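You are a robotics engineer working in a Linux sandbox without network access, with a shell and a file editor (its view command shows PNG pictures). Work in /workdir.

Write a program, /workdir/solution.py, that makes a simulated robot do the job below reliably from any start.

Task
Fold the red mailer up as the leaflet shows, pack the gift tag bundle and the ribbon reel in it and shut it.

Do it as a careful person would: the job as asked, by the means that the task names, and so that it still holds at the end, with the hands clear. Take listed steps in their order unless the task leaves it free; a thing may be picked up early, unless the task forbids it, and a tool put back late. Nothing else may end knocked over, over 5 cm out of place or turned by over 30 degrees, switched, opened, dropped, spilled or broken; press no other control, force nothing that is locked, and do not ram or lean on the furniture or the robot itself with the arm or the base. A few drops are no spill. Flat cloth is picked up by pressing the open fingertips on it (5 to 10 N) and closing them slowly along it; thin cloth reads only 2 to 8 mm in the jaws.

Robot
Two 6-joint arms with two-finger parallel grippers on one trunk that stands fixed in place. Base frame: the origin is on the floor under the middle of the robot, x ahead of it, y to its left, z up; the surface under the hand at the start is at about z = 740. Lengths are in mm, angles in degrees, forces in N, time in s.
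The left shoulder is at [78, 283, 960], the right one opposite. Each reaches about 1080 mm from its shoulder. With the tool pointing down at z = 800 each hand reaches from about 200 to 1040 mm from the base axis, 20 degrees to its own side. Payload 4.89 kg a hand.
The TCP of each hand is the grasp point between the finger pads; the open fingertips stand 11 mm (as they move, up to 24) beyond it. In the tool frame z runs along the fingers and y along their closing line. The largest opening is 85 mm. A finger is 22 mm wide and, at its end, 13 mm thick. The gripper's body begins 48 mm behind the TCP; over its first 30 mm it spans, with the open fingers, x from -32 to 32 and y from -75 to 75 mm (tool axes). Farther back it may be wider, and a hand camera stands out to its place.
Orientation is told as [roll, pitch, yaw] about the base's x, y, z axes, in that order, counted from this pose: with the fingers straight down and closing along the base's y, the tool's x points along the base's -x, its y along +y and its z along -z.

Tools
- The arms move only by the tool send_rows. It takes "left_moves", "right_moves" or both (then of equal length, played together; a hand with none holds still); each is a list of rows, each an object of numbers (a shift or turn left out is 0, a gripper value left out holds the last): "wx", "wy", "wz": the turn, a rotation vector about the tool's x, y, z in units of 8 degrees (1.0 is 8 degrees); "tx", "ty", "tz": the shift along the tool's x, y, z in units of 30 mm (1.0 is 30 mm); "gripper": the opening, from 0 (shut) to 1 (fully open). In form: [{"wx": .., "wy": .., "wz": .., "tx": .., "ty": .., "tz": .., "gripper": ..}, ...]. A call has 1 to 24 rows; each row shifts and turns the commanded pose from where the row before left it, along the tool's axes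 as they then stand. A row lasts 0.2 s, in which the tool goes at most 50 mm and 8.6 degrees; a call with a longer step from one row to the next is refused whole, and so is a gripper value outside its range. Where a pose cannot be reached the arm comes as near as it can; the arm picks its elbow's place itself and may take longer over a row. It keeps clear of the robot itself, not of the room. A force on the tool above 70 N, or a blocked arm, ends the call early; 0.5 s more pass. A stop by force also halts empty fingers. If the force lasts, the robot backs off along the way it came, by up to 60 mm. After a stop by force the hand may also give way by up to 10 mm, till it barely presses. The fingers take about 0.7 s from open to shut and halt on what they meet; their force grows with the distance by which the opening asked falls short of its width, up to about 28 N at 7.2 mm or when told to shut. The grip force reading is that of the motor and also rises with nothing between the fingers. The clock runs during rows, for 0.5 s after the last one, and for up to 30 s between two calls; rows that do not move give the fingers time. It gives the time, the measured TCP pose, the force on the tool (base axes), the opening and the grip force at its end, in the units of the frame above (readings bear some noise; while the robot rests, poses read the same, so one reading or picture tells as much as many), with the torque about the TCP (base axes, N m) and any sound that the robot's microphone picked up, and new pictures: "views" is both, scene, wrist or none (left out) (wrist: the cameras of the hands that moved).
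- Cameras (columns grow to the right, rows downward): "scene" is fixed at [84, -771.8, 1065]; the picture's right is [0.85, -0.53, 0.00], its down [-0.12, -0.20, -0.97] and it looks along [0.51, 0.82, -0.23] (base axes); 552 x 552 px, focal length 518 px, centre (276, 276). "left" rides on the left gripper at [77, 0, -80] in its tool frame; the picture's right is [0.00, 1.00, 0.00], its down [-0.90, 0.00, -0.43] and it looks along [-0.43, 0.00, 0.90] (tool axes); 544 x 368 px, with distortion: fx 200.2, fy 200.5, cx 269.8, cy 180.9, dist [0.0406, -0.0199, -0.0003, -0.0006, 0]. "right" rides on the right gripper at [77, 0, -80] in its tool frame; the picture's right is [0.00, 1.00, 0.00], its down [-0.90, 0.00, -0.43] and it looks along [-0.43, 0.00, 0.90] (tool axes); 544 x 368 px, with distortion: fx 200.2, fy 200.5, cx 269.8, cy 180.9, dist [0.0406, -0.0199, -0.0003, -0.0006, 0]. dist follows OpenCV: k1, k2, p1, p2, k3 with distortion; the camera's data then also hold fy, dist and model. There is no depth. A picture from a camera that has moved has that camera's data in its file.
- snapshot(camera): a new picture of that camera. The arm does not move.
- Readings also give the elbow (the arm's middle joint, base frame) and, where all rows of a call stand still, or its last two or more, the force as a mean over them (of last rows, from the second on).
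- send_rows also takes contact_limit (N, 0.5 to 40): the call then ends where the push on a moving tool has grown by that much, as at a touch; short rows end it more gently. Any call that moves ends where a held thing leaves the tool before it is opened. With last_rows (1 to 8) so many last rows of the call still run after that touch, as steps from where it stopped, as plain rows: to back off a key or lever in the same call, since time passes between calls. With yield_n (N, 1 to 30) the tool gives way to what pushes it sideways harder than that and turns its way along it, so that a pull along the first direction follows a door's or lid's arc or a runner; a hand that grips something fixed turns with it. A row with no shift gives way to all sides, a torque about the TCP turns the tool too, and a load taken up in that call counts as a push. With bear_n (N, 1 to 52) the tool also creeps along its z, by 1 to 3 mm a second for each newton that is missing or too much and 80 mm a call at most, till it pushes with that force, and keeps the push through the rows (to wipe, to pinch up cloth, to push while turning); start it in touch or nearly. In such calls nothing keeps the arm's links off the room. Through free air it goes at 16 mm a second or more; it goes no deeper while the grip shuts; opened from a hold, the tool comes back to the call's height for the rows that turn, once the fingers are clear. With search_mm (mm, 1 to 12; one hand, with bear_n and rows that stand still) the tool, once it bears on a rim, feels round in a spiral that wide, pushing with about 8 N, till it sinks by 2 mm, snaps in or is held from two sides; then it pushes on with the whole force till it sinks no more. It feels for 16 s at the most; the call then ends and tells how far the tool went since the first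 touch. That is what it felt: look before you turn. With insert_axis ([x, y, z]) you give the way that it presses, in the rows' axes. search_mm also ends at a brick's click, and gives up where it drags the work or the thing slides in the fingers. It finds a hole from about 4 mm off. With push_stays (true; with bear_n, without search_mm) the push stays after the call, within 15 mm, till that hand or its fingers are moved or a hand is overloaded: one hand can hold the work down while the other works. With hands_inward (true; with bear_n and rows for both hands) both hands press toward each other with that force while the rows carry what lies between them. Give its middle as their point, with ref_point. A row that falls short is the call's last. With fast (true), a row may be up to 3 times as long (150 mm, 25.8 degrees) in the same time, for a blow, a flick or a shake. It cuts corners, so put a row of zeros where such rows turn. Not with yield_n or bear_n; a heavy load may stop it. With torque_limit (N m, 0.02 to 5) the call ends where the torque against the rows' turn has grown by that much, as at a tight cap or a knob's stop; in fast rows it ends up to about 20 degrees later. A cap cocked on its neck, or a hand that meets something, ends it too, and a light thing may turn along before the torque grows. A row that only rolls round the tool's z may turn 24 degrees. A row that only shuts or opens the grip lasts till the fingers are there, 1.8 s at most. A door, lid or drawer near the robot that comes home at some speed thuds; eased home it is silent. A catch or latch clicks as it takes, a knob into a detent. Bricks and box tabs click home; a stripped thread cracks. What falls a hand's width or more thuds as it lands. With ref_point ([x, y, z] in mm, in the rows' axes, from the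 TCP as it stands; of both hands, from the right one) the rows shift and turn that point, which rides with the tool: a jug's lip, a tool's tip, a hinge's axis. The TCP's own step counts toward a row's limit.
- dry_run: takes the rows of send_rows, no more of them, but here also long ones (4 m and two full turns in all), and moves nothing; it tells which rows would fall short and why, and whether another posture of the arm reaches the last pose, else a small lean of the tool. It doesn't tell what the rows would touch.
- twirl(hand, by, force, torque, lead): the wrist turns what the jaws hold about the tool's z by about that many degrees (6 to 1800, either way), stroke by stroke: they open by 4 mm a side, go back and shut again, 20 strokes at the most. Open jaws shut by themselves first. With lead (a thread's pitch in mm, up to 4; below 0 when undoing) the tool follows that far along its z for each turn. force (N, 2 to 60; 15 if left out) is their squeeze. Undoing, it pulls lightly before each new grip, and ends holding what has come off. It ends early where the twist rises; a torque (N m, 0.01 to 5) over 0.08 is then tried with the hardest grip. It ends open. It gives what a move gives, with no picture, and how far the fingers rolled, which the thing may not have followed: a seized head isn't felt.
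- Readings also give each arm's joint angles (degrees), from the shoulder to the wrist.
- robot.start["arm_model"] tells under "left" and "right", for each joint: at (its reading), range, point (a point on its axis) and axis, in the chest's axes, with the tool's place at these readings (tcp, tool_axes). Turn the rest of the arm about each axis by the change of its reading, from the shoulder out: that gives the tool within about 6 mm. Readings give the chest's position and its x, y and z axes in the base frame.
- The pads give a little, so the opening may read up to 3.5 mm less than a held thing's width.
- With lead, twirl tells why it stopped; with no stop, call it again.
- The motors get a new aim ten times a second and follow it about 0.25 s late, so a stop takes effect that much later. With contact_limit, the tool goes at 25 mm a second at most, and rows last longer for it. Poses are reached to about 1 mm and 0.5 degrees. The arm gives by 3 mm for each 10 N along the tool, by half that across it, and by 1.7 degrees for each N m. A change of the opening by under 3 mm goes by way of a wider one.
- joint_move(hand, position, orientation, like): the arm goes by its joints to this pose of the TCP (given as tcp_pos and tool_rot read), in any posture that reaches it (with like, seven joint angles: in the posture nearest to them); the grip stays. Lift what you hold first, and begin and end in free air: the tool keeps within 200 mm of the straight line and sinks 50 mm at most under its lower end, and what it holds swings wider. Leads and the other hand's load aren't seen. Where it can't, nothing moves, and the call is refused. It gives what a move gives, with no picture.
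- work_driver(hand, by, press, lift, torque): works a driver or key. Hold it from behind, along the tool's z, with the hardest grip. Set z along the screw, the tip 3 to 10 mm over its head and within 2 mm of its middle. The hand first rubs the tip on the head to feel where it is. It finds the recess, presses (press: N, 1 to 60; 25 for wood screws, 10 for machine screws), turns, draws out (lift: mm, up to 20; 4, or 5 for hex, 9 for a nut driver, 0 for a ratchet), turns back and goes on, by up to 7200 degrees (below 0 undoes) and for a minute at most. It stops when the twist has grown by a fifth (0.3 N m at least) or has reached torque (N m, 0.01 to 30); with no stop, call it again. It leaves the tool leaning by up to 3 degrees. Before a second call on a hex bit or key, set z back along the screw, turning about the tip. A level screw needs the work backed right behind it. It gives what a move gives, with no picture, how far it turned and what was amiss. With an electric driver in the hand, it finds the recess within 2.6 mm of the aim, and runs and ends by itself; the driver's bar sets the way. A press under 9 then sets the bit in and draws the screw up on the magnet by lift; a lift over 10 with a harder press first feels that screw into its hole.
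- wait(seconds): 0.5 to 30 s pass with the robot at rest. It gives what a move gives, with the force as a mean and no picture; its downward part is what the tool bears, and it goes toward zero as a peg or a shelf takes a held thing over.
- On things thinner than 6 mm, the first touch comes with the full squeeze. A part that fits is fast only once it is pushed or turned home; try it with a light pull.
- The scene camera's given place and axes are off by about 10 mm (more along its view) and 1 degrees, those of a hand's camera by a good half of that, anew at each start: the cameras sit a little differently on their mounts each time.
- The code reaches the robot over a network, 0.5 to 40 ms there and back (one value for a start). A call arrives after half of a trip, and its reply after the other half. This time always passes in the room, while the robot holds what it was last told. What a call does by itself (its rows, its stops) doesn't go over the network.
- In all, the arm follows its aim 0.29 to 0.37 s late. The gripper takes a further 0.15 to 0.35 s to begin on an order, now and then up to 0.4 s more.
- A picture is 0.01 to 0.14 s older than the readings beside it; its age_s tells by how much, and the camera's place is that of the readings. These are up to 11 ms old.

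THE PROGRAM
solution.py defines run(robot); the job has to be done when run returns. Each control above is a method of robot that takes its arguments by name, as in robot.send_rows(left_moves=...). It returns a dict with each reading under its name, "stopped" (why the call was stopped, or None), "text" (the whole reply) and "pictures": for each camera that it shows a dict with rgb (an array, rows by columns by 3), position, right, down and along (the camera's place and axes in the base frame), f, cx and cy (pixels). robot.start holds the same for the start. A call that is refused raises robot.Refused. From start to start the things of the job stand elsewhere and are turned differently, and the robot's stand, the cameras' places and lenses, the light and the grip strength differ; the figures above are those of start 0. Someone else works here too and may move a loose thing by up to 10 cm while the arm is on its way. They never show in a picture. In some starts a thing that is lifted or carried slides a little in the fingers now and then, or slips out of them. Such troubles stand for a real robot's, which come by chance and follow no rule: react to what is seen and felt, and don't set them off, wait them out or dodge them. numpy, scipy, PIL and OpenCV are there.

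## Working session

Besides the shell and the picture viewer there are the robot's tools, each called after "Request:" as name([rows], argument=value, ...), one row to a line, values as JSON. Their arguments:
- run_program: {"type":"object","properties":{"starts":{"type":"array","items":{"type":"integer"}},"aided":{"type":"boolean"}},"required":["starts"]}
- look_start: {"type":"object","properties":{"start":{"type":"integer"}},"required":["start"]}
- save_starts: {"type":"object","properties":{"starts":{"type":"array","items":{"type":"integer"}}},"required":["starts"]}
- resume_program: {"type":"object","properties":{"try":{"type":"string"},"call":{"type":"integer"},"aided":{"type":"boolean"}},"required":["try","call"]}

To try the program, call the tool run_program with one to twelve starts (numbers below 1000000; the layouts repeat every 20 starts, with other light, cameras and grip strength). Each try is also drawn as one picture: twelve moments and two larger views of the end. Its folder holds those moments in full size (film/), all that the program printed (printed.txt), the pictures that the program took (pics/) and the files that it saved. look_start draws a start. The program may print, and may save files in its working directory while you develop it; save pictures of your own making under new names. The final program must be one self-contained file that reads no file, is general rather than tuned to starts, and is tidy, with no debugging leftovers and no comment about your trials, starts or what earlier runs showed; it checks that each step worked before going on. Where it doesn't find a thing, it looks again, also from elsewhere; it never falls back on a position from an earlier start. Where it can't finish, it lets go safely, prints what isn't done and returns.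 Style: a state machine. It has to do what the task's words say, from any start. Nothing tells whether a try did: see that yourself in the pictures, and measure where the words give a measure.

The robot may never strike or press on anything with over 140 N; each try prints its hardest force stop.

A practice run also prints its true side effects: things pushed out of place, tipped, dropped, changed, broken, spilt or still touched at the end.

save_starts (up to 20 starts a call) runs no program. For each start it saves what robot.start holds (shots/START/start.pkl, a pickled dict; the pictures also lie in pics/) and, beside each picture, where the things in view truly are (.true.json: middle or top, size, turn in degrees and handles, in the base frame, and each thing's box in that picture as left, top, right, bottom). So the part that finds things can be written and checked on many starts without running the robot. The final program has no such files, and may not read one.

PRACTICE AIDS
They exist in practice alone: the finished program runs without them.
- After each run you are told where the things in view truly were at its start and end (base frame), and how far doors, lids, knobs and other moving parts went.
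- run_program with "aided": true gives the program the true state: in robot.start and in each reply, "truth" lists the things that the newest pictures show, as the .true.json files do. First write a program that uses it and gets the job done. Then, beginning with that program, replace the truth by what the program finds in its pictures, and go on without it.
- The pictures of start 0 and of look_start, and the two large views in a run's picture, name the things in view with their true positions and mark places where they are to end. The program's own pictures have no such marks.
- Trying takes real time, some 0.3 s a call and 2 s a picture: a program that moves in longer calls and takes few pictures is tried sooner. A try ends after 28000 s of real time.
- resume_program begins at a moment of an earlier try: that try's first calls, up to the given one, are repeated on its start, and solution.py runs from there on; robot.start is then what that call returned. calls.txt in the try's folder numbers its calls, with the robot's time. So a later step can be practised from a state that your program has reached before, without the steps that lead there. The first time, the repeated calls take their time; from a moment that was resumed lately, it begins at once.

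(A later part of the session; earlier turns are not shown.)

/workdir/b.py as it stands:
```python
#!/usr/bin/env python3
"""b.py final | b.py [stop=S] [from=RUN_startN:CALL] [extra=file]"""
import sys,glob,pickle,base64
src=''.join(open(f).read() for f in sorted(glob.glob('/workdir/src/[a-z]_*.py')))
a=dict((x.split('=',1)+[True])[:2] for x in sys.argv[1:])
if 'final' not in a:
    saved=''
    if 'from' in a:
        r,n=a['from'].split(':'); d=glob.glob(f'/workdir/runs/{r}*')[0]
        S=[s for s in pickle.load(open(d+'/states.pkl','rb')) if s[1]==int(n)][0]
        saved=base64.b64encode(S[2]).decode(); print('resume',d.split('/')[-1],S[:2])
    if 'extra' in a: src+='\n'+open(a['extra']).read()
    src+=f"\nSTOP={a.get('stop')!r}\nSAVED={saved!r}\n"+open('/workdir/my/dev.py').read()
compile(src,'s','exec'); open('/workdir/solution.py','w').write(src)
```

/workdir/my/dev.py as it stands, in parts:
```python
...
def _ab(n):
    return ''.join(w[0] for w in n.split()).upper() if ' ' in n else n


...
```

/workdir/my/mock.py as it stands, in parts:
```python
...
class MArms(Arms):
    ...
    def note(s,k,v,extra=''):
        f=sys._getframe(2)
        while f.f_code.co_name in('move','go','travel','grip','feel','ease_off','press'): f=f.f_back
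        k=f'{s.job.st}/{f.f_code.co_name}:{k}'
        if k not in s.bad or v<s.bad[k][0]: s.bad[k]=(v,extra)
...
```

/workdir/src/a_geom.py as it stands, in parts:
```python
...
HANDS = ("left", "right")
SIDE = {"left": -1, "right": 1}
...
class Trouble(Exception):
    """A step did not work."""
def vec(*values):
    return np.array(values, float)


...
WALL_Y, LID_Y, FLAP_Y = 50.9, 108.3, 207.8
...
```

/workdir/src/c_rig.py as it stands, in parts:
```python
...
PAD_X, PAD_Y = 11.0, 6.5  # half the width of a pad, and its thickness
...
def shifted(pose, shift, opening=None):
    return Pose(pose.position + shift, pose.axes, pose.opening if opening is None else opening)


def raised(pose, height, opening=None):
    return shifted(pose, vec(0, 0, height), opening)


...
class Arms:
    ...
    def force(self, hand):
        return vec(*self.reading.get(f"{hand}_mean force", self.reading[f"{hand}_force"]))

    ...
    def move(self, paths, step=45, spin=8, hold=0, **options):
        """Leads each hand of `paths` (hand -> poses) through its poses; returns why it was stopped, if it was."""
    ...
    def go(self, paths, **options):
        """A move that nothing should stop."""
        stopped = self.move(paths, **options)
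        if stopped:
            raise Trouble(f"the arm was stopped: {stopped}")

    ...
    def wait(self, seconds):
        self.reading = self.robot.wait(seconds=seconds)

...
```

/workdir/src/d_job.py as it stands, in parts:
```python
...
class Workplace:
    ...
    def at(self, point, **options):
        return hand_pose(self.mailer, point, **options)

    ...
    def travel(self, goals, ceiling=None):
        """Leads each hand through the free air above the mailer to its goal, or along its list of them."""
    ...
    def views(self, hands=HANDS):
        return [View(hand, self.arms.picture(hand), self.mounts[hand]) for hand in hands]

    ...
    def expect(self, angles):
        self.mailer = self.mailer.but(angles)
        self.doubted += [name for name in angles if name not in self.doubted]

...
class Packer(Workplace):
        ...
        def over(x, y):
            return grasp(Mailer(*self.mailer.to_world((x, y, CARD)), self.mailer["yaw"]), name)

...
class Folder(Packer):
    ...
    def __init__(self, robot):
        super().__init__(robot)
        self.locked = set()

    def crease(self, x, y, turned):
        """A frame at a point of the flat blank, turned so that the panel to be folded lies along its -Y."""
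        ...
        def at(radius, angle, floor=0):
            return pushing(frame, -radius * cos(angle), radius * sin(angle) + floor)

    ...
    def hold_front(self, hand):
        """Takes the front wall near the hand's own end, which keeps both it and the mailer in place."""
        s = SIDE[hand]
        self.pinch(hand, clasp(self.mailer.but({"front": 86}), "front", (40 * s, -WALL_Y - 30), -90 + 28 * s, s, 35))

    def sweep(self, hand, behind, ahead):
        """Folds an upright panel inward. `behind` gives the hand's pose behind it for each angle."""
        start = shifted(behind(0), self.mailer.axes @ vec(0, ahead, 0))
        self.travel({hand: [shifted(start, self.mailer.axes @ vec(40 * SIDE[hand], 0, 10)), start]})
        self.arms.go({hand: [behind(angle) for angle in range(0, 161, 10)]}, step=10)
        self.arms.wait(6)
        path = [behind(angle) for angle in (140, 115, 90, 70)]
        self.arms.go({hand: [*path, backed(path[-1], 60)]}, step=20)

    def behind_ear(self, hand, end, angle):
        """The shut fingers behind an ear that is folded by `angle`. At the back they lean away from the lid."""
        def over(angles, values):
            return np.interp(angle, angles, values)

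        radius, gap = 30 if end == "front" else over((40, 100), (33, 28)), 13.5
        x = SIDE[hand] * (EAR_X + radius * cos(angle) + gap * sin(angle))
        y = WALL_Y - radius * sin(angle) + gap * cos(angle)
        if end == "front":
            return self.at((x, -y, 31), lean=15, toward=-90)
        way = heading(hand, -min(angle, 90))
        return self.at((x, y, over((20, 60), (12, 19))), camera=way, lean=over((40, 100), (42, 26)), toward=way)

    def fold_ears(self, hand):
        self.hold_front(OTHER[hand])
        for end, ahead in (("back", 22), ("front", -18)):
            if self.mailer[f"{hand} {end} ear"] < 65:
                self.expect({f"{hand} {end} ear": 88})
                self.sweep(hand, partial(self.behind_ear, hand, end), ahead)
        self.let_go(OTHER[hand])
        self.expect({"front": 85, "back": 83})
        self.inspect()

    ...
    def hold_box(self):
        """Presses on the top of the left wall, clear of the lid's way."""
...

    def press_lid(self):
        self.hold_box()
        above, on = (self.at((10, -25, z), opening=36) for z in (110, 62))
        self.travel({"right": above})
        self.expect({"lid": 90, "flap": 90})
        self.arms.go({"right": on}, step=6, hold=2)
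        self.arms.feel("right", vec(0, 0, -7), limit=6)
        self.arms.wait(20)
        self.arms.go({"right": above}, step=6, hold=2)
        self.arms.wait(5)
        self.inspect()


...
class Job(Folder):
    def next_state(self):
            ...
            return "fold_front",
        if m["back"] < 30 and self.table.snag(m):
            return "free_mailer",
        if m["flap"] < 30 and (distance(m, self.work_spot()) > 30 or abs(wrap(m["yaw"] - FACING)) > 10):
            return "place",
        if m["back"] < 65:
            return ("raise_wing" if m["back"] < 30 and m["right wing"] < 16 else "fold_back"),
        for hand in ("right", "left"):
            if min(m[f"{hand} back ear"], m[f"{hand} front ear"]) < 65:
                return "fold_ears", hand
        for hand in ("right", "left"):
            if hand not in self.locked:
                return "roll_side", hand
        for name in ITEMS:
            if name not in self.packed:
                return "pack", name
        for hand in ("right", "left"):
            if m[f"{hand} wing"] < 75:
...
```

View /workdir/my/a.png

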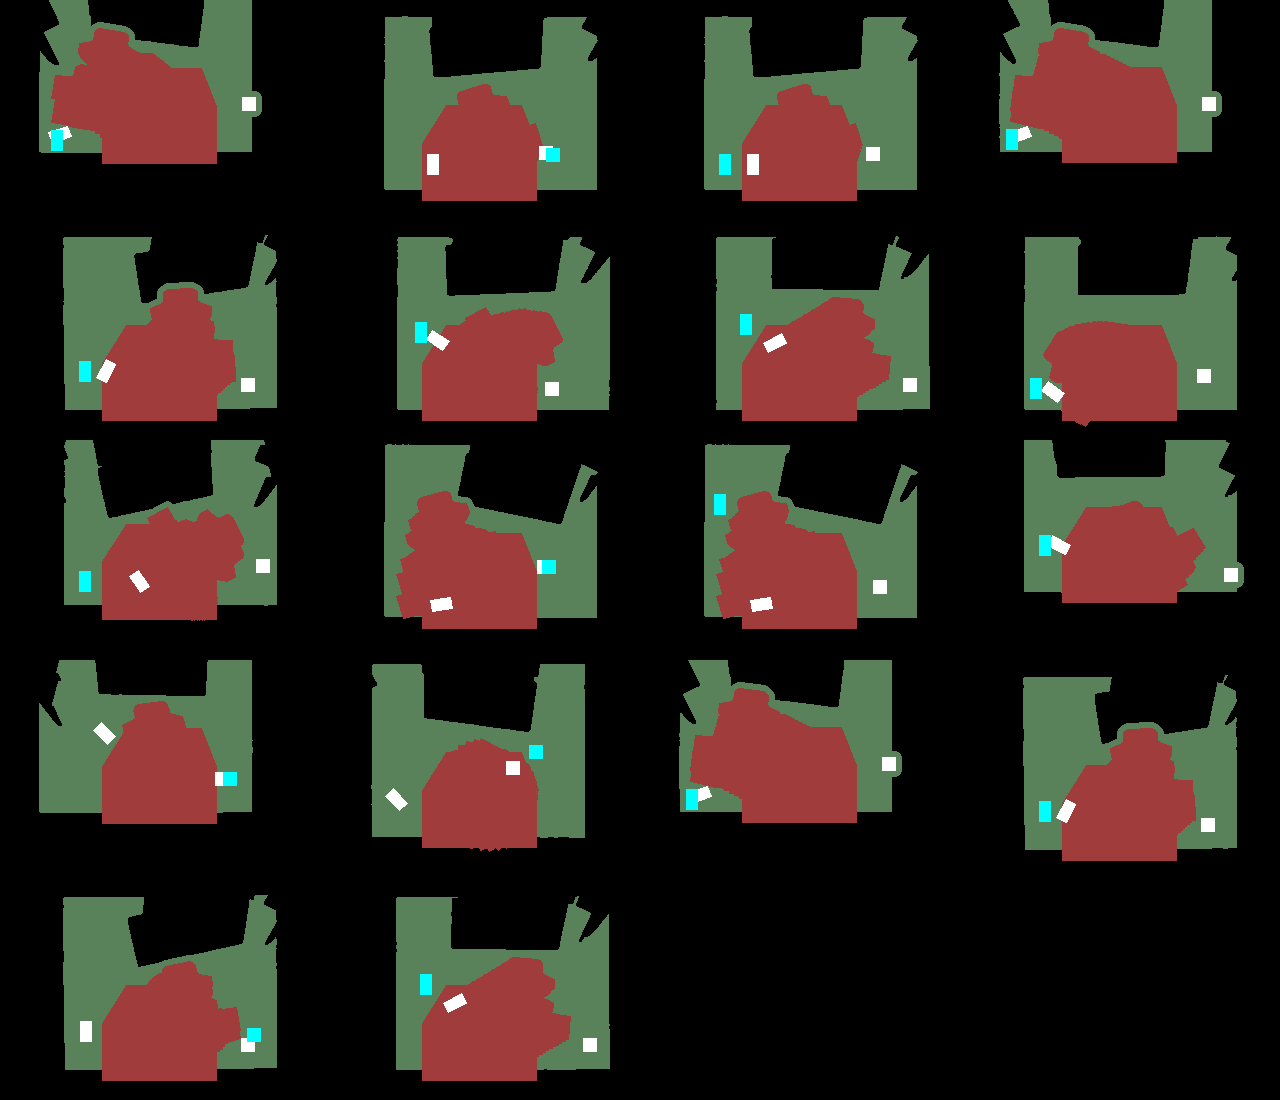

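```bash
cd /workdir; python3 - <<'E'
p='/workdir/src/d_job.py'; s=open(p).read()
def rep(a,b):
    global s
    assert s.count(a)==1,(a,s.count(a)); s=s.replace(a,b)
rep('''        self.locked = set()

''','''        self.swept, self.locked = set(), set()  # the ears and the side walls that were felt to go home

''')
rep('''        self.arms.go({hand: [behind(angle) for angle in range(0, 161, 10)]}, step=10)
        self.arms.wait(6)
''','''        if self.arms.move({hand: [behind(angle) for angle in range(0, 161, 10)]}, step=10, contact_limit=10):
            self.arms.go({hand: shifted(self.arms.aim[hand], self.mailer.axes @ vec(15 * SIDE[hand], 0, 0))}, step=8)
            raise Trouble("the panel caught on something")
        self.arms.wait(6)
''')
rep('''        """The shut fingers behind an ear that is folded by `angle`. At the back they lean away from the lid."""''',
'''        """The shut fingers behind an ear that is folded by `angle`.

        At the front they rise as they go, to keep the ear off the floor; at the back they lean away from the lid."""''')
rep('''            return self.at((x, -y, 31), lean=15, toward=-90)''','''            return self.at((x, -y, over((30, 110), (20, 34))), lean=15, toward=-90)''')
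rep('''            if self.mailer[f"{hand} {end} ear"] < 65:
                self.expect({f"{hand} {end} ear": 88})
                self.sweep(hand, partial(self.behind_ear, hand, end), ahead)
''','''            ear = f"{hand} {end} ear"
            if not self.stands_in(ear):
                self.expect({ear: 45})
                self.sweep(hand, partial(self.behind_ear, hand, end), ahead)
                self.expect({ear: 88})
                self.swept.add(ear)
''')
rep('''    def fold_ears(self, hand):''','''    def stands_in(self, ear):
        return ear in self.swept and self.mailer[ear] > 65

    def fold_ears(self, hand):''')
rep('''            if min(m[f"{hand} back ear"], m[f"{hand} front ear"]) < 65:
''','''            if hand not in self.locked and not all(self.stands_in(f"{hand} {end} ear") for end in ("back", "front")):
''')
rep('''    def press_lid(self):
        self.hold_box()
        above, on = (self.at((10, -25, z), opening=36) for z in (110, 62))
        self.travel({"right": above})
        self.expect({"lid": 90, "flap": 90})
''','''    def press_lid(self):
        """Pushes the back wall upright, which brings the flap up to the front wall, and presses the lid down."""
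        self.hold_box()
        behind, upright = (self.at((10, WALL_Y + gap, 46), opening=24, offset=(PAD_X, 0)) for gap in (22, 0))
        self.travel({"right": behind})
        self.expect({"back": 90, "lid": 90, "flap": 90})
        self.arms.move({"right": upright}, step=3, hold=3, contact_limit=7)
        above, on = (self.at((10, -25, z), opening=36) for z in (110, 62))
        self.arms.go({"right": [behind, raised(behind, 65), above]}, step=20)
''')
open(p,'w').write(s)
E
grep -n "def touching" -A4 src/d_job.py; grep -n "def pushing" -A3 src/d_job.py; cat > my/x1.py <<'E'
def HOOK(p):
    old = Job.__init__
    def init2(self, r):
        old(self, r)
        self.swept |= {f"{h} {e} ear" for h in HANDS for e in ("back", "front") if self.mailer[f"{h} {e} ear"] > 65}
    Job.__init__ = init2
E
./b.py from=047_start78:113 extra=my/x1.py stop=roll_side
```

```text
707:    def touching(self, panel, y, angles, edge):
708-        """The hand upright, with the front (1) or rear (-1) edge of its fingertips on the outside of a panel."""
709-        return self.at(self.on_outside(panel, y, {"back": 89, **angles}) + (12, 0, 0), opening=24, offset=(edge * PAD_X, 0))
710-
711-    def lower_lid(self):
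355:def pushing(frame, y, z):
356-    """The shut fingers upright, their flat facing the +Y of `frame` and its lower edge at (`y`, `z`)."""
357-    return hand_pose(frame, (0, y, z), offset=(-PAD_X, 0))
358-
resume 047_start78 ('fold_ears left', 113)
```

Request:
resume_program(try="047_start78", call=113, aided=true)

```text
start 78: the program ran to its end; ended at 537 s after 132 calls; force stops 0; side effects: none; picture: runs/048_start78/film.png
truly, at the start (base frame, mm): red mailer middle [515.0, 26.0, 741.0], turned -136.0 degrees; gift tag bundle middle [422.0, 458.0, 748.0], turned -63.0 degrees; red mailer inside top [518.0, 23.0, 742.0], turned -136.0 degrees; ribbon reel middle [567.0, -308.0, 749.0], turned 93.0 degrees; red mailer tuck flap middle [678.0, -141.0, 741.0], turned to -0.0 degrees (shut 90.0, open 0.0); red mailer right lid wing middle [559.0, -154.0, 741.0], turned to 0.0 degrees (shut 90.0, open 0.0); red mailer lid middle [625.0, -87.0, 741.0], turned to -0.0 degrees (shut 90.0, open 0.0); red mailer right back ear middle [497.0, -100.0, 741.0], turned to 0.0 degrees (shut 90.0, open 0.0); red mailer back wall middle [571.0, -31.0, 741.0], turned to -0.0 degrees (shut 90.0, open 0.0); red mailer left lid wing middle [693.0, -23.0, 741.0], turned to 0.0 degrees (shut 90.0, open 0.0); red mailer left front ear middle [533.0, 152.0, 741.0], turned to -0.0 degrees (shut 90.0, open 0.0); red mailer left inner wall middle [637.0, 145.0, 741.0], turned to -0.0 degrees (shut 90.0, open 0.0); mountain card middle [656.0, -540.0, 796.0], turned -90.0 degrees; snow card middle [608.0, -540.0, 796.0], turned -90.0 degrees; backing card middle [704.0, -540.0, 796.0], turned -90.0 degrees; mailer leaflet middle [824.0, 229.0, 873.0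], turned -90.0 degrees
truly, at the end (base frame, mm): red mailer middle [441.0, -13.0, 741.0], turned -97.0 degrees; gift tag bundle middle [422.0, 458.0, 748.0], turned -63.0 degrees; red mailer inside top [445.0, -13.0, 742.0], turned -97.0 degrees; ribbon reel middle [567.0, -308.0, 749.0], turned 93.0 degrees; red mailer right lid wing middle [495.0, -112.0, 848.0], turned to 24.9 degrees (shut 90.0, open 0.0); red mailer tuck flap middle [530.0, -24.0, 919.0], turned to 0.2 degrees (shut 90.0, open 0.0); red mailer lid middle [514.0, -22.0, 845.0], turned to 0.5 degrees (shut 90.0, open 0.0); red mailer left lid wing middle [525.0, 71.0, 847.0], turned to 0.3 degrees (shut 90.0, open 0.0); red mailer right back ear middle [466.0, -95.0, 772.0], turned to 90.9 degrees (shut 90.0, open 0.0); red mailer right front ear middle [401.0, -85.0, 769.0], turned to 95.3 degrees (shut 90.0, open 0.0); red mailer right wall top middle [424.0, -152.0, 742.0], turned to 0.0 degrees (shut 90.0, open 0.0); red mailer right outer wall middle [428.0, -122.0, 741.0], turned to 0.7 degrees (shut 90.0, open 0.0); red mailer right inner wall middle [420.0, -182.0, 742.0], turned to 0.0 degrees (shut 90.0, open 0.0); red mailer back wall middle [497.0, -20.0, 769.0], turned to 77.4 degrees (shut 90.0, open 0.0); red mailer front wall middle [388.0, -7.0, 769.0], turned to 85.8 degrees (shut 90.0, open 0.0); red mailer left back ear middle [485.0, 61.0, 772.0], turned to 89.7 degrees (shut 90.0, open 0.0)
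truly, parts that move: red mailer tuck flap turns from 90 (shut) to 0 (open) degrees: -0 at the start, -0 to 0.3 on the way, 0.2 at the end; red mailer right lid wing turns from 90 (shut) to 0 (open) degrees: 0 at the start, 0 to 51.4 on the way, 24.9 at the end; red mailer lid turns from 90 (shut) to 0 (open) degrees: -0 at the start, -0.1 to 4.8 on the way, 0.5 at the end; red mailer right back ear turns from 90 (shut) to 0 (open) degrees: 0 at the start, -14.1 to 155.7 on the way, 90.9 at the end; red mailer back wall turns from 90 (shut) to 0 (open) degrees: -0 at the start, -0.1 to 145.1 on the way, 77.4 at the end; red mailer left lid wing turns from 90 (shut) to 0 (open) degrees: 0 at the start, 0 to 0.4 on the way, 0.3 at the end; red mailer left front ear turns from 90 (shut) to 0 (open) degrees: -0 at the start, -13.9 to 34.6 on the way, 14.1 at the end; red mailer left inner wall turns from 90 (shut) to 0 (open) degrees: -0 at the start, -0.1 to 1.2 on the way, 0.7 at the end
fold_ears left: the panel caught on something
fold_ears left: the panel caught on something
fold_ears left: the panel caught on something
fold_ears left: the panel caught on something
fold_ears left: the panel caught on something
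Not done: fold_ears left and the steps after it.
```

```bash
cd /workdir; ./L 048_start78 113 160; ls runs/048_start78/pics | head -40
```

```text
#114 280s travel<approach R(64,-54,72.8)o35
   locate #116 moved 2.5 share 1.00 err(0.2,1.3,0.1) 
#117 282s approach<pinch R(43,-52,32.8)o35
#118 284s grip<shut_on_card R(43,-53,31.7)o2
#119 287s travel<sweep L(-109,86,8.4)o0
#120 293s sweep<fold_ears L(-77,20,17.9)o0 back=81 LBE=118 M[430, 1, 741, -89, 0]
#121 295s sweep<fold_ears L(-56,29,18.4)o0 back=77 LBE=153
#122 301s wait<sweep L(-56,29,18.4)o0 R(43,-54,31.8)o2
#123 304s sweep<fold_ears L(-112,-3,68.4)o0 LBE=90
#124 307s travel<sweep L(-108,-82,22.2)o0
#125 310s sweep<fold_ears L(-111,-53,19.6)o0 F(-1.0,-4.8,-0.1) STOP LFE=26 M[437, -5, 742, -93, 1]
#126 311s sweep<fold_ears L(-126,-45,21.1)o0 F(-1.1,-1.4,0.9) M[434, -3, 742, -91, 0]
!! fold_ears left: the panel caught on something
== recover at call 126
#127 313s withdraw<recover R(44,-57,32.5)o16 LFE=10 M[442, -9, 741, -98, 0]
#128 316s withdraw<recover L(-123,-84,245.5)o0
#129 318s withdraw<recover R(73,-60,244.3)o16
#130 322s travel<overview L(-203,20,330.2)o85 R(172,73,330.2)o86
#133 324s travel<overview L(-202,155,330.8)o85 R(137,196,330.8)o86
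   locate #135 moved 29.6 share 0.96 err(0.3,0.8,0.8) 
   find reel [ 570. -310.] -90 err [ 3. -2.] False
   find bundle None None err None None
#136 332s travel<inspect L(-131,70,237.7)o85 R(122,21,236.2)o86
   locate #138 moved 0.2 share 0.98 err(0.5,0.4,0.8) 
== fold_ears left at call 138
#139 337s travel<approach R(64,-55,75.8)o35
   locate #141 moved 1.5 share 0.99 err(-0.8,1.2,0.9) 
#142 339s approach<pinch R(42,-49,31.5)o35
#143 341s grip<shut_on_card R(40,-53,30.4)o2 M[446, -9, 741, -97, 0]
#144 346s travel<sweep L(-112,-84,17.0)o0
#145 349s sweep<fold_ears L(-111,-54,23.4)o0 F(0.9,-3.3,0.8) STOP LFE=26 M[451, -16, 742, -101, 1]
#146 350s sweep<fold_ears L(-127,-48,24.8)o0 LFE=23 M[450, -14, 742, -99, 1]
!! fold_ears left: the panel caught on something
== recover at call 146
#147 352s withdraw<recover R(41,-55,31.3)o16 LFE=11 M[453, -17, 741, -102, 0]
#148 354s withdraw<recover L(-124,-73,246.4)o0
#149 357s withdraw<recover R(70,-57,245.8)o16
#150 361s travel<overview L(-212,-6,330.2)o85 R(160,73,330.0)o85
#153 363s travel<overview L(-214,125,329.2)o85 R(117,195,332.7)o85
   locate #155 moved 19.9 share 0.96 err(0.6,0.9,0.7) 
   find reel [ 570. -310.] -90 err [ 3. -2.] False
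   find bundle None None err None None
#156 370s travel<inspect L(-136,63,237.8)o85 R(122,27,236.0)o85
   locate #158 moved 0.4 share 0.97 err(0.4,0.7,0.8) 
== place at call 158
#159 376s travel<stand_aside L(-334,-100,181.0)o85
#160 379s travel<approach R(7,-60,76.3)o40
   locate #162 moved 1.6 share 1.00 err(-0.1,1.9,0.6) 
141_right.json
141_right.png
143_left.json
143_left.png
144_right.json
144_right.png
162_left.json
162_left.png
163_right.json
163_right.png
165_left.json
165_left.png
166_right.json
166_right.png
168_left.json
168_left.png
169_right.json
169_right.png
171_left.json
171_left.png
172_right.json
172_right.png
184_left.json
184_left.png
185_right.json
185_right.png
187_left.json
187_left.png
188_right.json
188_right.png
190_left.json
190_left.png
191_right.json
191_right.png
194_left.json
194_left.png
195_right.json
195_right.png
203_left.json
203_left.png
```

```bash
cd /workdir; cat > my/x2.py <<'E'
def detail(p, tag):
    T = p.T; o = tag
    for n in ('front wall', 'left front ear', 'left outer wall', 'right outer wall', 'left inner wall', 'back wall'):
        if n in p.fresh and n in T: o += f" | {_ab(n)} {T[n]['now']} pz {T[n]['pivot'][2]:.0f} cz {T[n]['centre'][2]:.0f} az {T[n]['axis'][2]}"
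    note('     ', o, 'M', T['red mailer']['foot_top_z'], T['red mailer']['tilt'])
def HOOK(p):
    def fe(self, hand):
        arms = self.arms
        b = partial(self.behind_ear, hand, 'front')
        self.travel({'left': self.at((-150, -150, 25), camera=225, lean=55, toward=225, opening=85)})
        self.views(['left']); detail(p, 'free')
        self.hold_front('right')
        self.views(['left']); detail(p, 'held')
        start = shifted(b(0), self.mailer.axes @ vec(0, -18, 0))
        self.travel({hand: [shifted(start, self.mailer.axes @ vec(40 * SIDE[hand], 0, 10)), start]})
        for a in range(0, 121, 8):
            arms.go({hand: b(a)}, step=3, hold=3)
            if a % 24 == 0: self.views()
            detail(p, f'a={a}')
            if np.linalg.norm(arms.force(hand)) > 12: break
        self.views(); p.snapshot(camera='scene')
        raise Halt
    Job.fold_ears = fe
E
./b.py from=047_start78:113 extra=my/x2.py
```

```text
resume 047_start78 ('fold_ears left', 113)
```

Request:
resume_program(try="047_start78", call=113, aided=true)

```text
start 78: the program ran to its end; ended at 365 s after 51 calls; force stops 0; side effects: none; picture: runs/049_start78/film.png
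truly, at the start (base frame, mm): red mailer middle [515.0, 26.0, 741.0], turned -136.0 degrees; gift tag bundle middle [422.0, 458.0, 748.0], turned -63.0 degrees; red mailer inside top [518.0, 23.0, 742.0], turned -136.0 degrees; ribbon reel middle [567.0, -308.0, 749.0], turned 93.0 degrees; red mailer tuck flap middle [678.0, -141.0, 741.0], turned to -0.0 degrees (shut 90.0, open 0.0); red mailer right lid wing middle [559.0, -154.0, 741.0], turned to 0.0 degrees (shut 90.0, open 0.0); red mailer lid middle [625.0, -87.0, 741.0], turned to -0.0 degrees (shut 90.0, open 0.0); red mailer right back ear middle [497.0, -100.0, 741.0], turned to 0.0 degrees (shut 90.0, open 0.0); red mailer back wall middle [571.0, -31.0, 741.0], turned to -0.0 degrees (shut 90.0, open 0.0); red mailer left lid wing middle [693.0, -23.0, 741.0], turned to 0.0 degrees (shut 90.0, open 0.0); red mailer left front ear middle [533.0, 152.0, 741.0], turned to -0.0 degrees (shut 90.0, open 0.0); red mailer left inner wall middle [637.0, 145.0, 741.0], turned to -0.0 degrees (shut 90.0, open 0.0); mountain card middle [656.0, -540.0, 796.0], turned -90.0 degrees; snow card middle [608.0, -540.0, 796.0], turned -90.0 degrees; backing card middle [704.0, -540.0, 796.0], turned -90.0 degrees; mailer leaflet middle [824.0, 229.0, 873.0], turned -90.0 degrees
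truly, at the end (base frame, mm): red mailer middle [428.0, 1.0, 741.0], turned -89.0 degrees; gift tag bundle middle [422.0, 458.0, 748.0], turned -63.0 degrees; red mailer inside top [432.0, 1.0, 742.0], turned -89.0 degrees; ribbon reel middle [567.0, -308.0, 749.0], turned 93.0 degrees; red mailer tuck flap middle [524.0, 2.0, 918.0], turned to 0.3 degrees (shut 90.0, open 0.0); red mailer left lid wing middle [505.0, 96.0, 846.0], turned to 0.3 degrees (shut 90.0, open 0.0); red mailer right lid wing middle [498.0, -90.0, 848.0], turned to 24.9 degrees (shut 90.0, open 0.0); red mailer lid middle [506.0, 2.0, 845.0], turned to 1.0 degrees (shut 90.0, open 0.0); red mailer left back ear middle [485.0, 102.0, 767.0], turned to -0.9 degrees (shut 90.0, open 0.0); red mailer right back ear middle [466.0, -76.0, 773.0], turned to 91.2 degrees (shut 90.0, open 0.0); red mailer right front ear middle [398.0, -75.0, 769.0], turned to 95.4 degrees (shut 90.0, open 0.0); red mailer right wall top middle [430.0, -139.0, 741.0], turned to 0.1 degrees (shut 90.0, open 0.0); red mailer right outer wall middle [430.0, -108.0, 741.0], turned to 0.0 degrees (shut 90.0, open 0.0); red mailer back wall middle [487.0, 2.0, 769.0], turned to 75.2 degrees (shut 90.0, open 0.0); red mailer right inner wall middle [430.0, -169.0, 741.0], turned to 0.0 degrees (shut 90.0, open 0.0); red mailer front wall middle [375.0, 1.0, 769.0], turned to 85.6 degrees (shut 90.0, open 0.0)
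truly, parts that move: red mailer tuck flap turns from 90 (shut) to 0 (open) degrees: -0 at the start, -0 to 0.3 on the way, 0.3 at the end; red mailer right lid wing turns from 90 (shut) to 0 (open) degrees: 0 at the start, 0 to 24.9 on the way, 24.9 at the end; red mailer lid turns from 90 (shut) to 0 (open) degrees: -0 at the start, -0 to 1 on the way, 1 at the end; red mailer right back ear turns from 90 (shut) to 0 (open) degrees: 0 at the start, 0 to 91.2 on the way, 91.2 at the end; red mailer back wall turns from 90 (shut) to 0 (open) degrees: -0 at the start, -0 to 75.2 on the way, 75.2 at the end; red mailer left lid wing turns from 90 (shut) to 0 (open) degrees: 0 at the start, 0 to 0.3 on the way, 0.3 at the end; red mailer left front ear turns from 90 (shut) to 0 (open) degrees: -0 at the start, -0.7 to -0 on the way, -0.7 at the end; red mailer left inner wall turns from 90 (shut) to 0 (open) degrees: -0 at the start, -0 to 0.8 on the way, 0.8 at the end
fold_ears right: the arm was stopped: left hand out of reach, approached as far as the arm can: row 11 (row 11: the arm would meet the robot's body; s
fold_ears right: the arm was stopped: left hand out of reach, approached as far as the arm can: row 11 (row 11: the arm would meet the robot's body; s
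fold_ears right: the arm was stopped: left hand out of reach, approached as far as the arm can: row 11 (row 11: the arm would meet the robot's body; s
fold_ears right: the arm was stopped: left hand out of reach, approached as far as the arm can: row 11 (row 11: the arm would meet the robot's body; s
fold_ears right: the arm was stopped: left hand out of reach, approached as far as the arm can: row 11 (row 11: the arm would meet the robot's body; s
Not done: fold_ears right and the steps after it.
```

```bash
cd /workdir; cut -c1-260 runs/049_start78/log.txt; ls runs/049_start78/pics | grep png
```

```text
== fold_ears right at call 113
#114 279s travel<fe L(-140,-92,233.9)o85 [left hand out of reach, approached as far as the arm can: row 11 (row 11: the arm would meet the robot's body; short by 16.0 mm and 5.0 degr]
!! fold_ears right: the arm was stopped: left hand out of reach, approached as far as the arm can: row 11 (row 11: the arm would meet the robot's body; short by 16.0 mm and 5.0 degrees)
== recover at call 114
#115 281s withdraw<recover L(-173,-115,276.7)o85
#116 284s travel<overview L(-189,63,330.6)o85 R(192,57,328.8)o85
#119 287s travel<overview L(-163,195,330.3)o85 R(173,188,333.0)o85
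   locate #121 moved 2.0 share 1.00 err(0.2,0.9,-0.0) 
   find bundle None None err None None
   find reel [ 570. -310.] -90 err [ 3. -2.] False
#122 294s travel<inspect L(-119,95,237.4)o85 R(128,0,236.6)o85
   locate #124 moved 0.3 share 1.00 err(0.2,1.2,-0.1) 
== fold_ears right at call 124
#125 298s travel<fe L(-140,-92,235.1)o85 [left hand out of reach, approached as far as the arm can: row 11 (row 11: the arm would meet the robot's body; short by 16.0 mm and 5.0 degr]
!! fold_ears right: the arm was stopped: left hand out of reach, approached as far as the arm can: row 11 (row 11: the arm would meet the robot's body; short by 16.0 mm and 5.0 degrees)
== recover at call 125
#126 302s travel<overview L(-190,64,331.7)o85 R(192,59,330.6)o85
#129 304s travel<overview L(-166,194,330.4)o85 R(174,190,328.2)o85
   locate #131 moved 0.4 share 1.00 err(0.2,0.8,-0.0) 
   find bundle None None err None None
   find reel [ 570. -310.] -90 err [ 3. -2.] False
#132 312s travel<inspect L(-117,95,235.3)o85 R(127,-4,238.4)o85
   locate #134 moved 0.2 share 1.00 err(0.3,1.0,-0.1) 
== fold_ears right at call 134
#135 316s travel<fe L(-142,-93,238.8)o85 [left hand out of reach, approached as far as the arm can: row 11 (row 11: the arm would meet the robot's body; short by 15.0 mm and 5.0 degr]
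!! fold_ears right: the arm was stopped: left hand out of reach, approached as far as the arm can: row 11 (row 11: the arm would meet the robot's body; short by 15.0 mm and 5.0 degrees)
== recover at call 135
#136 320s travel<overview L(-191,65,327.6)o85 R(192,58,329.5)o85
#139 322s travel<overview L(-163,195,327.9)o85 R(175,193,331.2)o85
   locate #141 moved 0.1 share 1.00 err(0.2,0.7,-0.0) 
   find bundle None None err None None
   find reel [ 570. -310.] -90 err [ 3. -2.] False
#142 330s travel<inspect L(-118,91,239.6)o85 R(123,-3,237.6)o85
   locate #144 moved 0.7 share 0.99 err(0.2,1.6,-0.0) 
== fold_ears right at call 144
#145 333s travel<fe L(-142,-95,237.0)o85 [left hand out of reach, approached as far as the arm can: row 11 (row 11: the arm would meet the robot's body; short by 13.0 mm and 5.0 degr]
!! fold_ears right: the arm was stopped: left hand out of reach, approached as far as the arm can: row 11 (row 11: the arm would meet the robot's body; short by 13.0 mm and 5.0 degrees)
== recover at call 145
#146 337s travel<overview L(-187,65,330.3)o85 R(193,60,328.0)o85
#149 340s travel<overview L(-166,197,329.6)o85 R(174,186,330.5)o85
   locate #151 moved 0.8 share 1.00 err(0.2,0.7,-0.0) 
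   find bundle None None err None None
   find reel [ 570. -310.] -90 err [ 3. -2.] False
#152 347s travel<inspect L(-118,90,237.0)o85 R(123,2,237.0)o85
   locate #154 moved 0.3 share 1.00 err(0.4,1.2,-0.0) 
== fold_ears right at call 154
#155 351s travel<fe L(-142,-96,239.3)o85 [left hand out of reach, approached as far as the arm can: row 11 (row 11: the arm would meet the robot's body; short by 14.0 mm and 4.0 degr]
!! fold_ears right: the arm was stopped: left hand out of reach, approached as far as the arm can: row 11 (row 11: the arm would meet the robot's body; short by 14.0 mm and 4.0 degrees)
== recover at call 155
#156 355s travel<overview L(-187,67,331.3)o85 R(195,60,331.5)o85
#159 357s travel<overview L(-166,196,329.7)o85 R(173,187,329.6)o85
   locate #161 moved 0.3 share 1.00 err(0.2,0.8,-0.0) 
   find bundle None None err None None
   find reel [ 570. -310.] -90 err [ 3. -2.] False
#162 365s travel<inspect L(-118,94,235.4)o85 R(126,-1,238.0)o85
   locate #164 moved 0.3 share 1.00 err(0.5,1.2,-0.0) 
!! Not done: fold_ears right and the steps after it.
TRUE RW=25 RBE=91 back=75 front=86 RFE=95
142_right.png
146_left.png
147_right.png
149_left.png
150_right.png
153_left.png
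154_right.png
157_left.png
158_right.png
160_left.png
161_right.png
164_left.png
165_right.png
168_left.png
169_right.png
171_left.png
172_right.png
175_left.png
176_right.png
179_left.png
180_right.png
182_left.png
183_right.png
186_left.png
187_right.png
190_left.png
191_right.png
193_left.png
194_right.png
196_left.png
197_right.png
```

```bash
cd /workdir; sed -i 's/self.at((-150, -150, 25), camera=225, lean=55, toward=225, opening=85)/self.at((-170, -70, 30), camera=90, lean=45, toward=180, opening=85)/; s/    Job.fold_ears = fe/    Job.fold_ears = fe\n    def rec(self): raise Halt\n    Job.recover = rec/; s/^def HOOK(p):/def HOOK(p):\n    Job.stands_in = lambda self, ear: self.mailer[ear] > 65/' my/x2.py; ./b.py from=047_start78:113 extra=my/x2.py
```

```text
resume 047_start78 ('fold_ears left', 113)
```

Request:
resume_program(try="047_start78", call=113, aided=true)

```text
start 78: the program ran to its end; ended at 279 s after 1 calls; force stops 0; side effects: none; picture: runs/050_start78/film.png
truly, at the start (base frame, mm): red mailer middle [515.0, 26.0, 741.0], turned -136.0 degrees; gift tag bundle middle [422.0, 458.0, 748.0], turned -63.0 degrees; red mailer inside top [518.0, 23.0, 742.0], turned -136.0 degrees; ribbon reel middle [567.0, -308.0, 749.0], turned 93.0 degrees; red mailer tuck flap middle [678.0, -141.0, 741.0], turned to -0.0 degrees (shut 90.0, open 0.0); red mailer right lid wing middle [559.0, -154.0, 741.0], turned to 0.0 degrees (shut 90.0, open 0.0); red mailer lid middle [625.0, -87.0, 741.0], turned to -0.0 degrees (shut 90.0, open 0.0); red mailer right back ear middle [497.0, -100.0, 741.0], turned to 0.0 degrees (shut 90.0, open 0.0); red mailer back wall middle [571.0, -31.0, 741.0], turned to -0.0 degrees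 (shut 90.0, open 0.0); red mailer left lid wing middle [693.0, -23.0, 741.0], turned to 0.0 degrees (shut 90.0, open 0.0); red mailer left front ear middle [533.0, 152.0, 741.0], turned to -0.0 degrees (shut 90.0, open 0.0); red mailer left inner wall middle [637.0, 145.0, 741.0], turned to -0.0 degrees (shut 90.0, open 0.0); mountain card middle [656.0, -540.0, 796.0], turned -90.0 degrees; snow card middle [608.0, -540.0, 796.0], turned -90.0 degrees; backing card middle [704.0, -540.0, 796.0], turned -90.0 degrees; mailer leaflet middle [824.0, 229.0, 873.0], turned -90.0 degrees
truly, at the end (base frame, mm): red mailer middle [428.0, 1.0, 741.0], turned -89.0 degrees; gift tag bundle middle [422.0, 458.0, 748.0], turned -63.0 degrees; red mailer inside top [432.0, 1.0, 742.0], turned -89.0 degrees; ribbon reel middle [567.0, -308.0, 749.0], turned 93.0 degrees; red mailer right lid wing middle [498.0, -90.0, 848.0], turned to 24.9 degrees (shut 90.0, open 0.0); red mailer tuck flap middle [524.0, 2.0, 918.0], turned to 0.3 degrees (shut 90.0, open 0.0); red mailer left lid wing middle [505.0, 96.0, 846.0], turned to 0.3 degrees (shut 90.0, open 0.0); red mailer lid middle [506.0, 2.0, 845.0], turned to 1.0 degrees (shut 90.0, open 0.0); red mailer left front ear middle [374.0, 101.0, 768.0], turned to -0.7 degrees (shut 90.0, open 0.0); red mailer right back ear middle [466.0, -76.0, 773.0], turned to 91.2 degrees (shut 90.0, open 0.0); red mailer right front ear middle [398.0, -75.0, 769.0], turned to 95.4 degrees (shut 90.0, open 0.0); red mailer left inner wall middle [426.0, 172.0, 741.0], turned to 0.8 degrees (shut 90.0, open 0.0); red mailer left wall top middle [427.0, 142.0, 741.0], turned to -0.8 degrees (shut 90.0, open 0.0); red mailer left back ear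 middle [485.0, 102.0, 767.0], turned to -0.9 degrees (shut 90.0, open 0.0); red mailer left outer wall middle [427.0, 111.0, 741.0], turned to 0.2 degrees (shut 90.0, open 0.0); red mailer right outer wall middle [430.0, -108.0, 741.0], turned to 0.0 degrees (shut 90.0, open 0.0)
truly, parts that move: red mailer tuck flap turns from 90 (shut) to 0 (open) degrees: -0 at the start, -0 to 0.3 on the way, 0.3 at the end; red mailer right lid wing turns from 90 (shut) to 0 (open) degrees: 0 at the start, 0 to 24.9 on the way, 24.9 at the end; red mailer lid turns from 90 (shut) to 0 (open) degrees: -0 at the start, -0 to 1 on the way, 1 at the end; red mailer right back ear turns from 90 (shut) to 0 (open) degrees: 0 at the start, 0 to 91.2 on the way, 91.2 at the end; red mailer back wall turns from 90 (shut) to 0 (open) degrees: -0 at the start, -0 to 75.2 on the way, 75.2 at the end; red mailer left lid wing turns from 90 (shut) to 0 (open) degrees: 0 at the start, 0 to 0.3 on the way, 0.3 at the end; red mailer left front ear turns from 90 (shut) to 0 (open) degrees: -0 at the start, -0.7 to -0 on the way, -0.7 at the end; red mailer left inner wall turns from 90 (shut) to 0 (open) degrees: -0 at the start, -0 to 0.8 on the way, 0.8 at the end
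fold_ears left: the arm was stopped: left hand out of reach, approached as far as the arm can: row 10 (row 10: joint 6 at its end (1 is at the shoulde
```

```bash
cd /workdir; cut -c1-260 runs/050_start78/log.txt; ls runs/050_start78/pics | grep png | tr '\n' ' '
```

```text
== fold_ears left at call 113
#114 279s travel<fe L(-158,-42,233.6)o85 [left hand out of reach, approached as far as the arm can: row 10 (row 10: joint 6 at its end (1 is at the shoulder); short by 9.0 mm and 4.0]
!! fold_ears left: the arm was stopped: left hand out of reach, approached as far as the arm can: row 10 (row 10: joint 6 at its end (1 is at the shoulder); short by 9.0 mm and 4.0 degrees)
== recover at call 114
TRUE RW=25 RBE=91 back=75 front=85 RFE=95
142_right.png 
```

```bash
cd /workdir; sed -i 's/self.at((-170, -70, 30), camera=90, lean=45, toward=180, opening=85)/self.at((-150, -75, 15), camera=-90, lean=45, toward=180, opening=85)/' my/x2.py; ./b.py from=047_start78:113 extra=my/x2.py
```

```text
resume 047_start78 ('fold_ears left', 113)
```

Request:
resume_program(try="047_start78", call=113, aided=true)

```text
start 78: the program ran to its end; ended at 281 s after 1 calls; force stops 1, the hardest at 70 N; side effects: none; picture: runs/051_start78/film.png
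truly, at the start (base frame, mm): red mailer middle [515.0, 26.0, 741.0], turned -136.0 degrees; gift tag bundle middle [422.0, 458.0, 748.0], turned -63.0 degrees; red mailer inside top [518.0, 23.0, 742.0], turned -136.0 degrees; ribbon reel middle [567.0, -308.0, 749.0], turned 93.0 degrees; red mailer tuck flap middle [678.0, -141.0, 741.0], turned to -0.0 degrees (shut 90.0, open 0.0); red mailer right lid wing middle [559.0, -154.0, 741.0], turned to 0.0 degrees (shut 90.0, open 0.0); red mailer lid middle [625.0, -87.0, 741.0], turned to -0.0 degrees (shut 90.0, open 0.0); red mailer right back ear middle [497.0, -100.0, 741.0], turned to 0.0 degrees (shut 90.0, open 0.0); red mailer back wall middle [571.0, -31.0, 741.0], turned to -0.0 degrees (shut 90.0, open 0.0); red mailer left lid wing middle [693.0, -23.0, 741.0], turned to 0.0 degrees (shut 90.0, open 0.0); red mailer left front ear middle [533.0, 152.0, 741.0], turned to -0.0 degrees (shut 90.0, open 0.0); red mailer left inner wall middle [637.0, 145.0, 741.0], turned to -0.0 degrees (shut 90.0, open 0.0); mountain card middle [656.0, -540.0, 796.0], turned -90.0 degrees; snow card middle [608.0, -540.0, 796.0], turned -90.0 degrees; backing card middle [704.0, -540.0, 796.0], turned -90.0 degrees; mailer leaflet middle [824.0, 229.0, 873.0], turned -90.0 degrees
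truly, at the end (base frame, mm): red mailer middle [428.0, 1.0, 741.0], turned -89.0 degrees; gift tag bundle middle [422.0, 458.0, 748.0], turned -63.0 degrees; red mailer inside top [432.0, 1.0, 742.0], turned -89.0 degrees; ribbon reel middle [567.0, -308.0, 749.0], turned 93.0 degrees; red mailer left front ear middle [374.0, 101.0, 768.0], turned to -0.7 degrees (shut 90.0, open 0.0); red mailer left wall top middle [427.0, 142.0, 741.0], turned to -0.8 degrees (shut 90.0, open 0.0); red mailer left inner wall middle [426.0, 172.0, 741.0], turned to 0.8 degrees (shut 90.0, open 0.0); red mailer left outer wall middle [427.0, 111.0, 741.0], turned to 0.2 degrees (shut 90.0, open 0.0); red mailer left back ear middle [485.0, 102.0, 767.0], turned to -0.9 degrees (shut 90.0, open 0.0); red mailer front wall middle [375.0, 1.0, 769.0], turned to 85.6 degrees (shut 90.0, open 0.0); red mailer right lid wing middle [498.0, -90.0, 848.0], turned to 24.9 degrees (shut 90.0, open 0.0); red mailer tuck flap middle [524.0, 2.0, 918.0], turned to 0.3 degrees (shut 90.0, open 0.0); red mailer left lid wing middle [505.0, 96.0, 846.0], turned to 0.3 degrees (shut 90.0, open 0.0); red mailer back wall middle [487.0, 2.0, 769.0], turned to 75.2 degrees (shut 90.0, open 0.0); red mailer lid middle [506.0, 2.0, 845.0], turned to 1.0 degrees (shut 90.0, open 0.0); red mailer right back ear middle [466.0, -76.0, 773.0], turned to 91.2 degrees (shut 90.0, open 0.0)
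truly, parts that move: red mailer tuck flap turns from 90 (shut) to 0 (open) degrees: -0 at the start, -0 to 0.3 on the way, 0.3 at the end; red mailer right lid wing turns from 90 (shut) to 0 (open) degrees: 0 at the start, 0 to 24.9 on the way, 24.9 at the end; red mailer lid turns from 90 (shut) to 0 (open) degrees: -0 at the start, -0 to 1 on the way, 1 at the end; red mailer right back ear turns from 90 (shut) to 0 (open) degrees: 0 at the start, 0 to 91.2 on the way, 91.2 at the end; red mailer back wall turns from 90 (shut) to 0 (open) degrees: -0 at the start, -0 to 75.2 on the way, 75.2 at the end; red mailer left lid wing turns from 90 (shut) to 0 (open) degrees: 0 at the start, 0 to 0.3 on the way, 0.3 at the end; red mailer left front ear turns from 90 (shut) to 0 (open) degrees: -0 at the start, -0.7 to -0 on the way, -0.7 at the end; red mailer left inner wall turns from 90 (shut) to 0 (open) degrees: -0 at the start, -0 to 0.8 on the way, 0.8 at the end
fold_ears left: the arm was stopped: stopped in row 24 (left hand): the force on the tool passed its limit at 70 N (the readings are from after the st
```

```bash
cd /workdir; cut -c1-260 runs/051_start78/log.txt; ls runs/051_start78/pics | grep png | tr '\n' ' '
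```

```text
== fold_ears left at call 113
#114 282s travel<fe L(-146,-76,35.2)o85 F(-17.9,-4.1,32.8) STOP:stopped in row 24 (left hand): the force on the tool passed its limit at 70 N (the readings are from after the
!! fold_ears left: the arm was stopped: stopped in row 24 (left hand): the force on the tool passed its limit at 70 N (the readings are from after the stop); the commanded pose is now the measured one
== recover at call 114
TRUE RW=25 RBE=91 back=75 front=86 RFE=95
142_right.png 
```

```bash
cd /workdir; sed -i 's/self.at((-150, -75, 15), camera=-90, lean=45, toward=180, opening=85)/self.at((-160, -60, 55), camera=-90, lean=45, toward=180, opening=85)/' my/x2.py; ./b.py from=047_start78:113 extra=my/x2.py
```

```text
resume 047_start78 ('fold_ears left', 113)
```

Request:
resume_program(try="047_start78", call=113, aided=true)

```text
start 78: the program ran to its end; ended at 310 s after 27 calls; force stops 0; side effects: gift mailer front is still touched; gift mailer left front ear is still touched; picture: runs/052_start78/film.png
truly, at the start (base frame, mm): red mailer middle [515.0, 26.0, 741.0], turned -136.0 degrees; gift tag bundle middle [422.0, 458.0, 748.0], turned -63.0 degrees; red mailer inside top [518.0, 23.0, 742.0], turned -136.0 degrees; ribbon reel middle [567.0, -308.0, 749.0], turned 93.0 degrees; red mailer tuck flap middle [678.0, -141.0, 741.0], turned to -0.0 degrees (shut 90.0, open 0.0); red mailer right lid wing middle [559.0, -154.0, 741.0], turned to 0.0 degrees (shut 90.0, open 0.0); red mailer lid middle [625.0, -87.0, 741.0], turned to -0.0 degrees (shut 90.0, open 0.0); red mailer right back ear middle [497.0, -100.0, 741.0], turned to 0.0 degrees (shut 90.0, open 0.0); red mailer back wall middle [571.0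, -31.0, 741.0], turned to -0.0 degrees (shut 90.0, open 0.0); red mailer left lid wing middle [693.0, -23.0, 741.0], turned to 0.0 degrees (shut 90.0, open 0.0); red mailer left front ear middle [533.0, 152.0, 741.0], turned to -0.0 degrees (shut 90.0, open 0.0); red mailer left inner wall middle [637.0, 145.0, 741.0], turned to -0.0 degrees (shut 90.0, open 0.0); mountain card middle [656.0, -540.0, 796.0], turned -90.0 degrees; snow card middle [608.0, -540.0, 796.0], turned -90.0 degrees; backing card middle [704.0, -540.0, 796.0], turned -90.0 degrees; mailer leaflet middle [824.0, 229.0, 873.0], turned -90.0 degrees
truly, at the end (base frame, mm): red mailer middle [438.0, -7.0, 743.0], turned -96.0 degrees; gift tag bundle middle [422.0, 458.0, 748.0], turned -63.0 degrees; ribbon reel middle [567.0, -308.0, 749.0], turned 93.0 degrees; red mailer left front ear middle [406.0, 94.0, 772.0], turned to 28.0 degrees (shut 90.0, open 0.0); red mailer right front ear middle [401.0, -81.0, 769.0], turned to 94.6 degrees (shut 90.0, open 0.0); red mailer front wall middle [386.0, -3.0, 771.0], turned to 88.1 degrees (shut 90.0, open 0.0); red mailer left outer wall middle [449.0, 102.0, 745.0], turned to 0.1 degrees (shut 90.0, open 0.0); red mailer left wall top middle [452.0, 132.0, 746.0], turned to -0.8 degrees (shut 90.0, open 0.0); red mailer right outer wall middle [427.0, -116.0, 741.0], turned to 1.2 degrees (shut 90.0, open 0.0); red mailer left inner wall middle [455.0, 162.0, 746.0], turned to 0.7 degrees (shut 90.0, open 0.0); red mailer right back ear middle [466.0, -89.0, 773.0], turned to 91.1 degrees (shut 90.0, open 0.0); red mailer right wall top middle [424.0, -147.0, 741.0], turned to 0.1 degrees (shut 90.0, open 0.0); red mailer left back ear middle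 [506.0, 87.0, 771.0], turned to -0.9 degrees (shut 90.0, open 0.0); red mailer back wall middle [496.0, -14.0, 770.0], turned to 75.4 degrees (shut 90.0, open 0.0); red mailer right inner wall middle [421.0, -177.0, 741.0], turned to 0.0 degrees (shut 90.0, open 0.0); red mailer right lid wing middle [497.0, -107.0, 848.0], turned to 24.9 degrees (shut 90.0, open 0.0)
truly, parts that move: red mailer tuck flap turns from 90 (shut) to 0 (open) degrees: -0 at the start, -0 to 0.3 on the way, 0.3 at the end; red mailer right lid wing turns from 90 (shut) to 0 (open) degrees: 0 at the start, 0 to 24.9 on the way, 24.9 at the end; red mailer lid turns from 90 (shut) to 0 (open) degrees: -0 at the start, -0 to 1 on the way, 1 at the end; red mailer right back ear turns from 90 (shut) to 0 (open) degrees: 0 at the start, 0 to 91.2 on the way, 91.1 at the end; red mailer back wall turns from 90 (shut) to 0 (open) degrees: -0 at the start, -0 to 75.4 on the way, 75.4 at the end; red mailer left lid wing turns from 90 (shut) to 0 (open) degrees: 0 at the start, 0 to 0.3 on the way, 0.3 at the end; red mailer left front ear turns from 90 (shut) to 0 (open) degrees: -0 at the start, -0.7 to 29.3 on the way, 28 at the end; red mailer left inner wall turns from 90 (shut) to 0 (open) degrees: -0 at the start, -0 to 0.8 on the way, 0.7 at the end
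```

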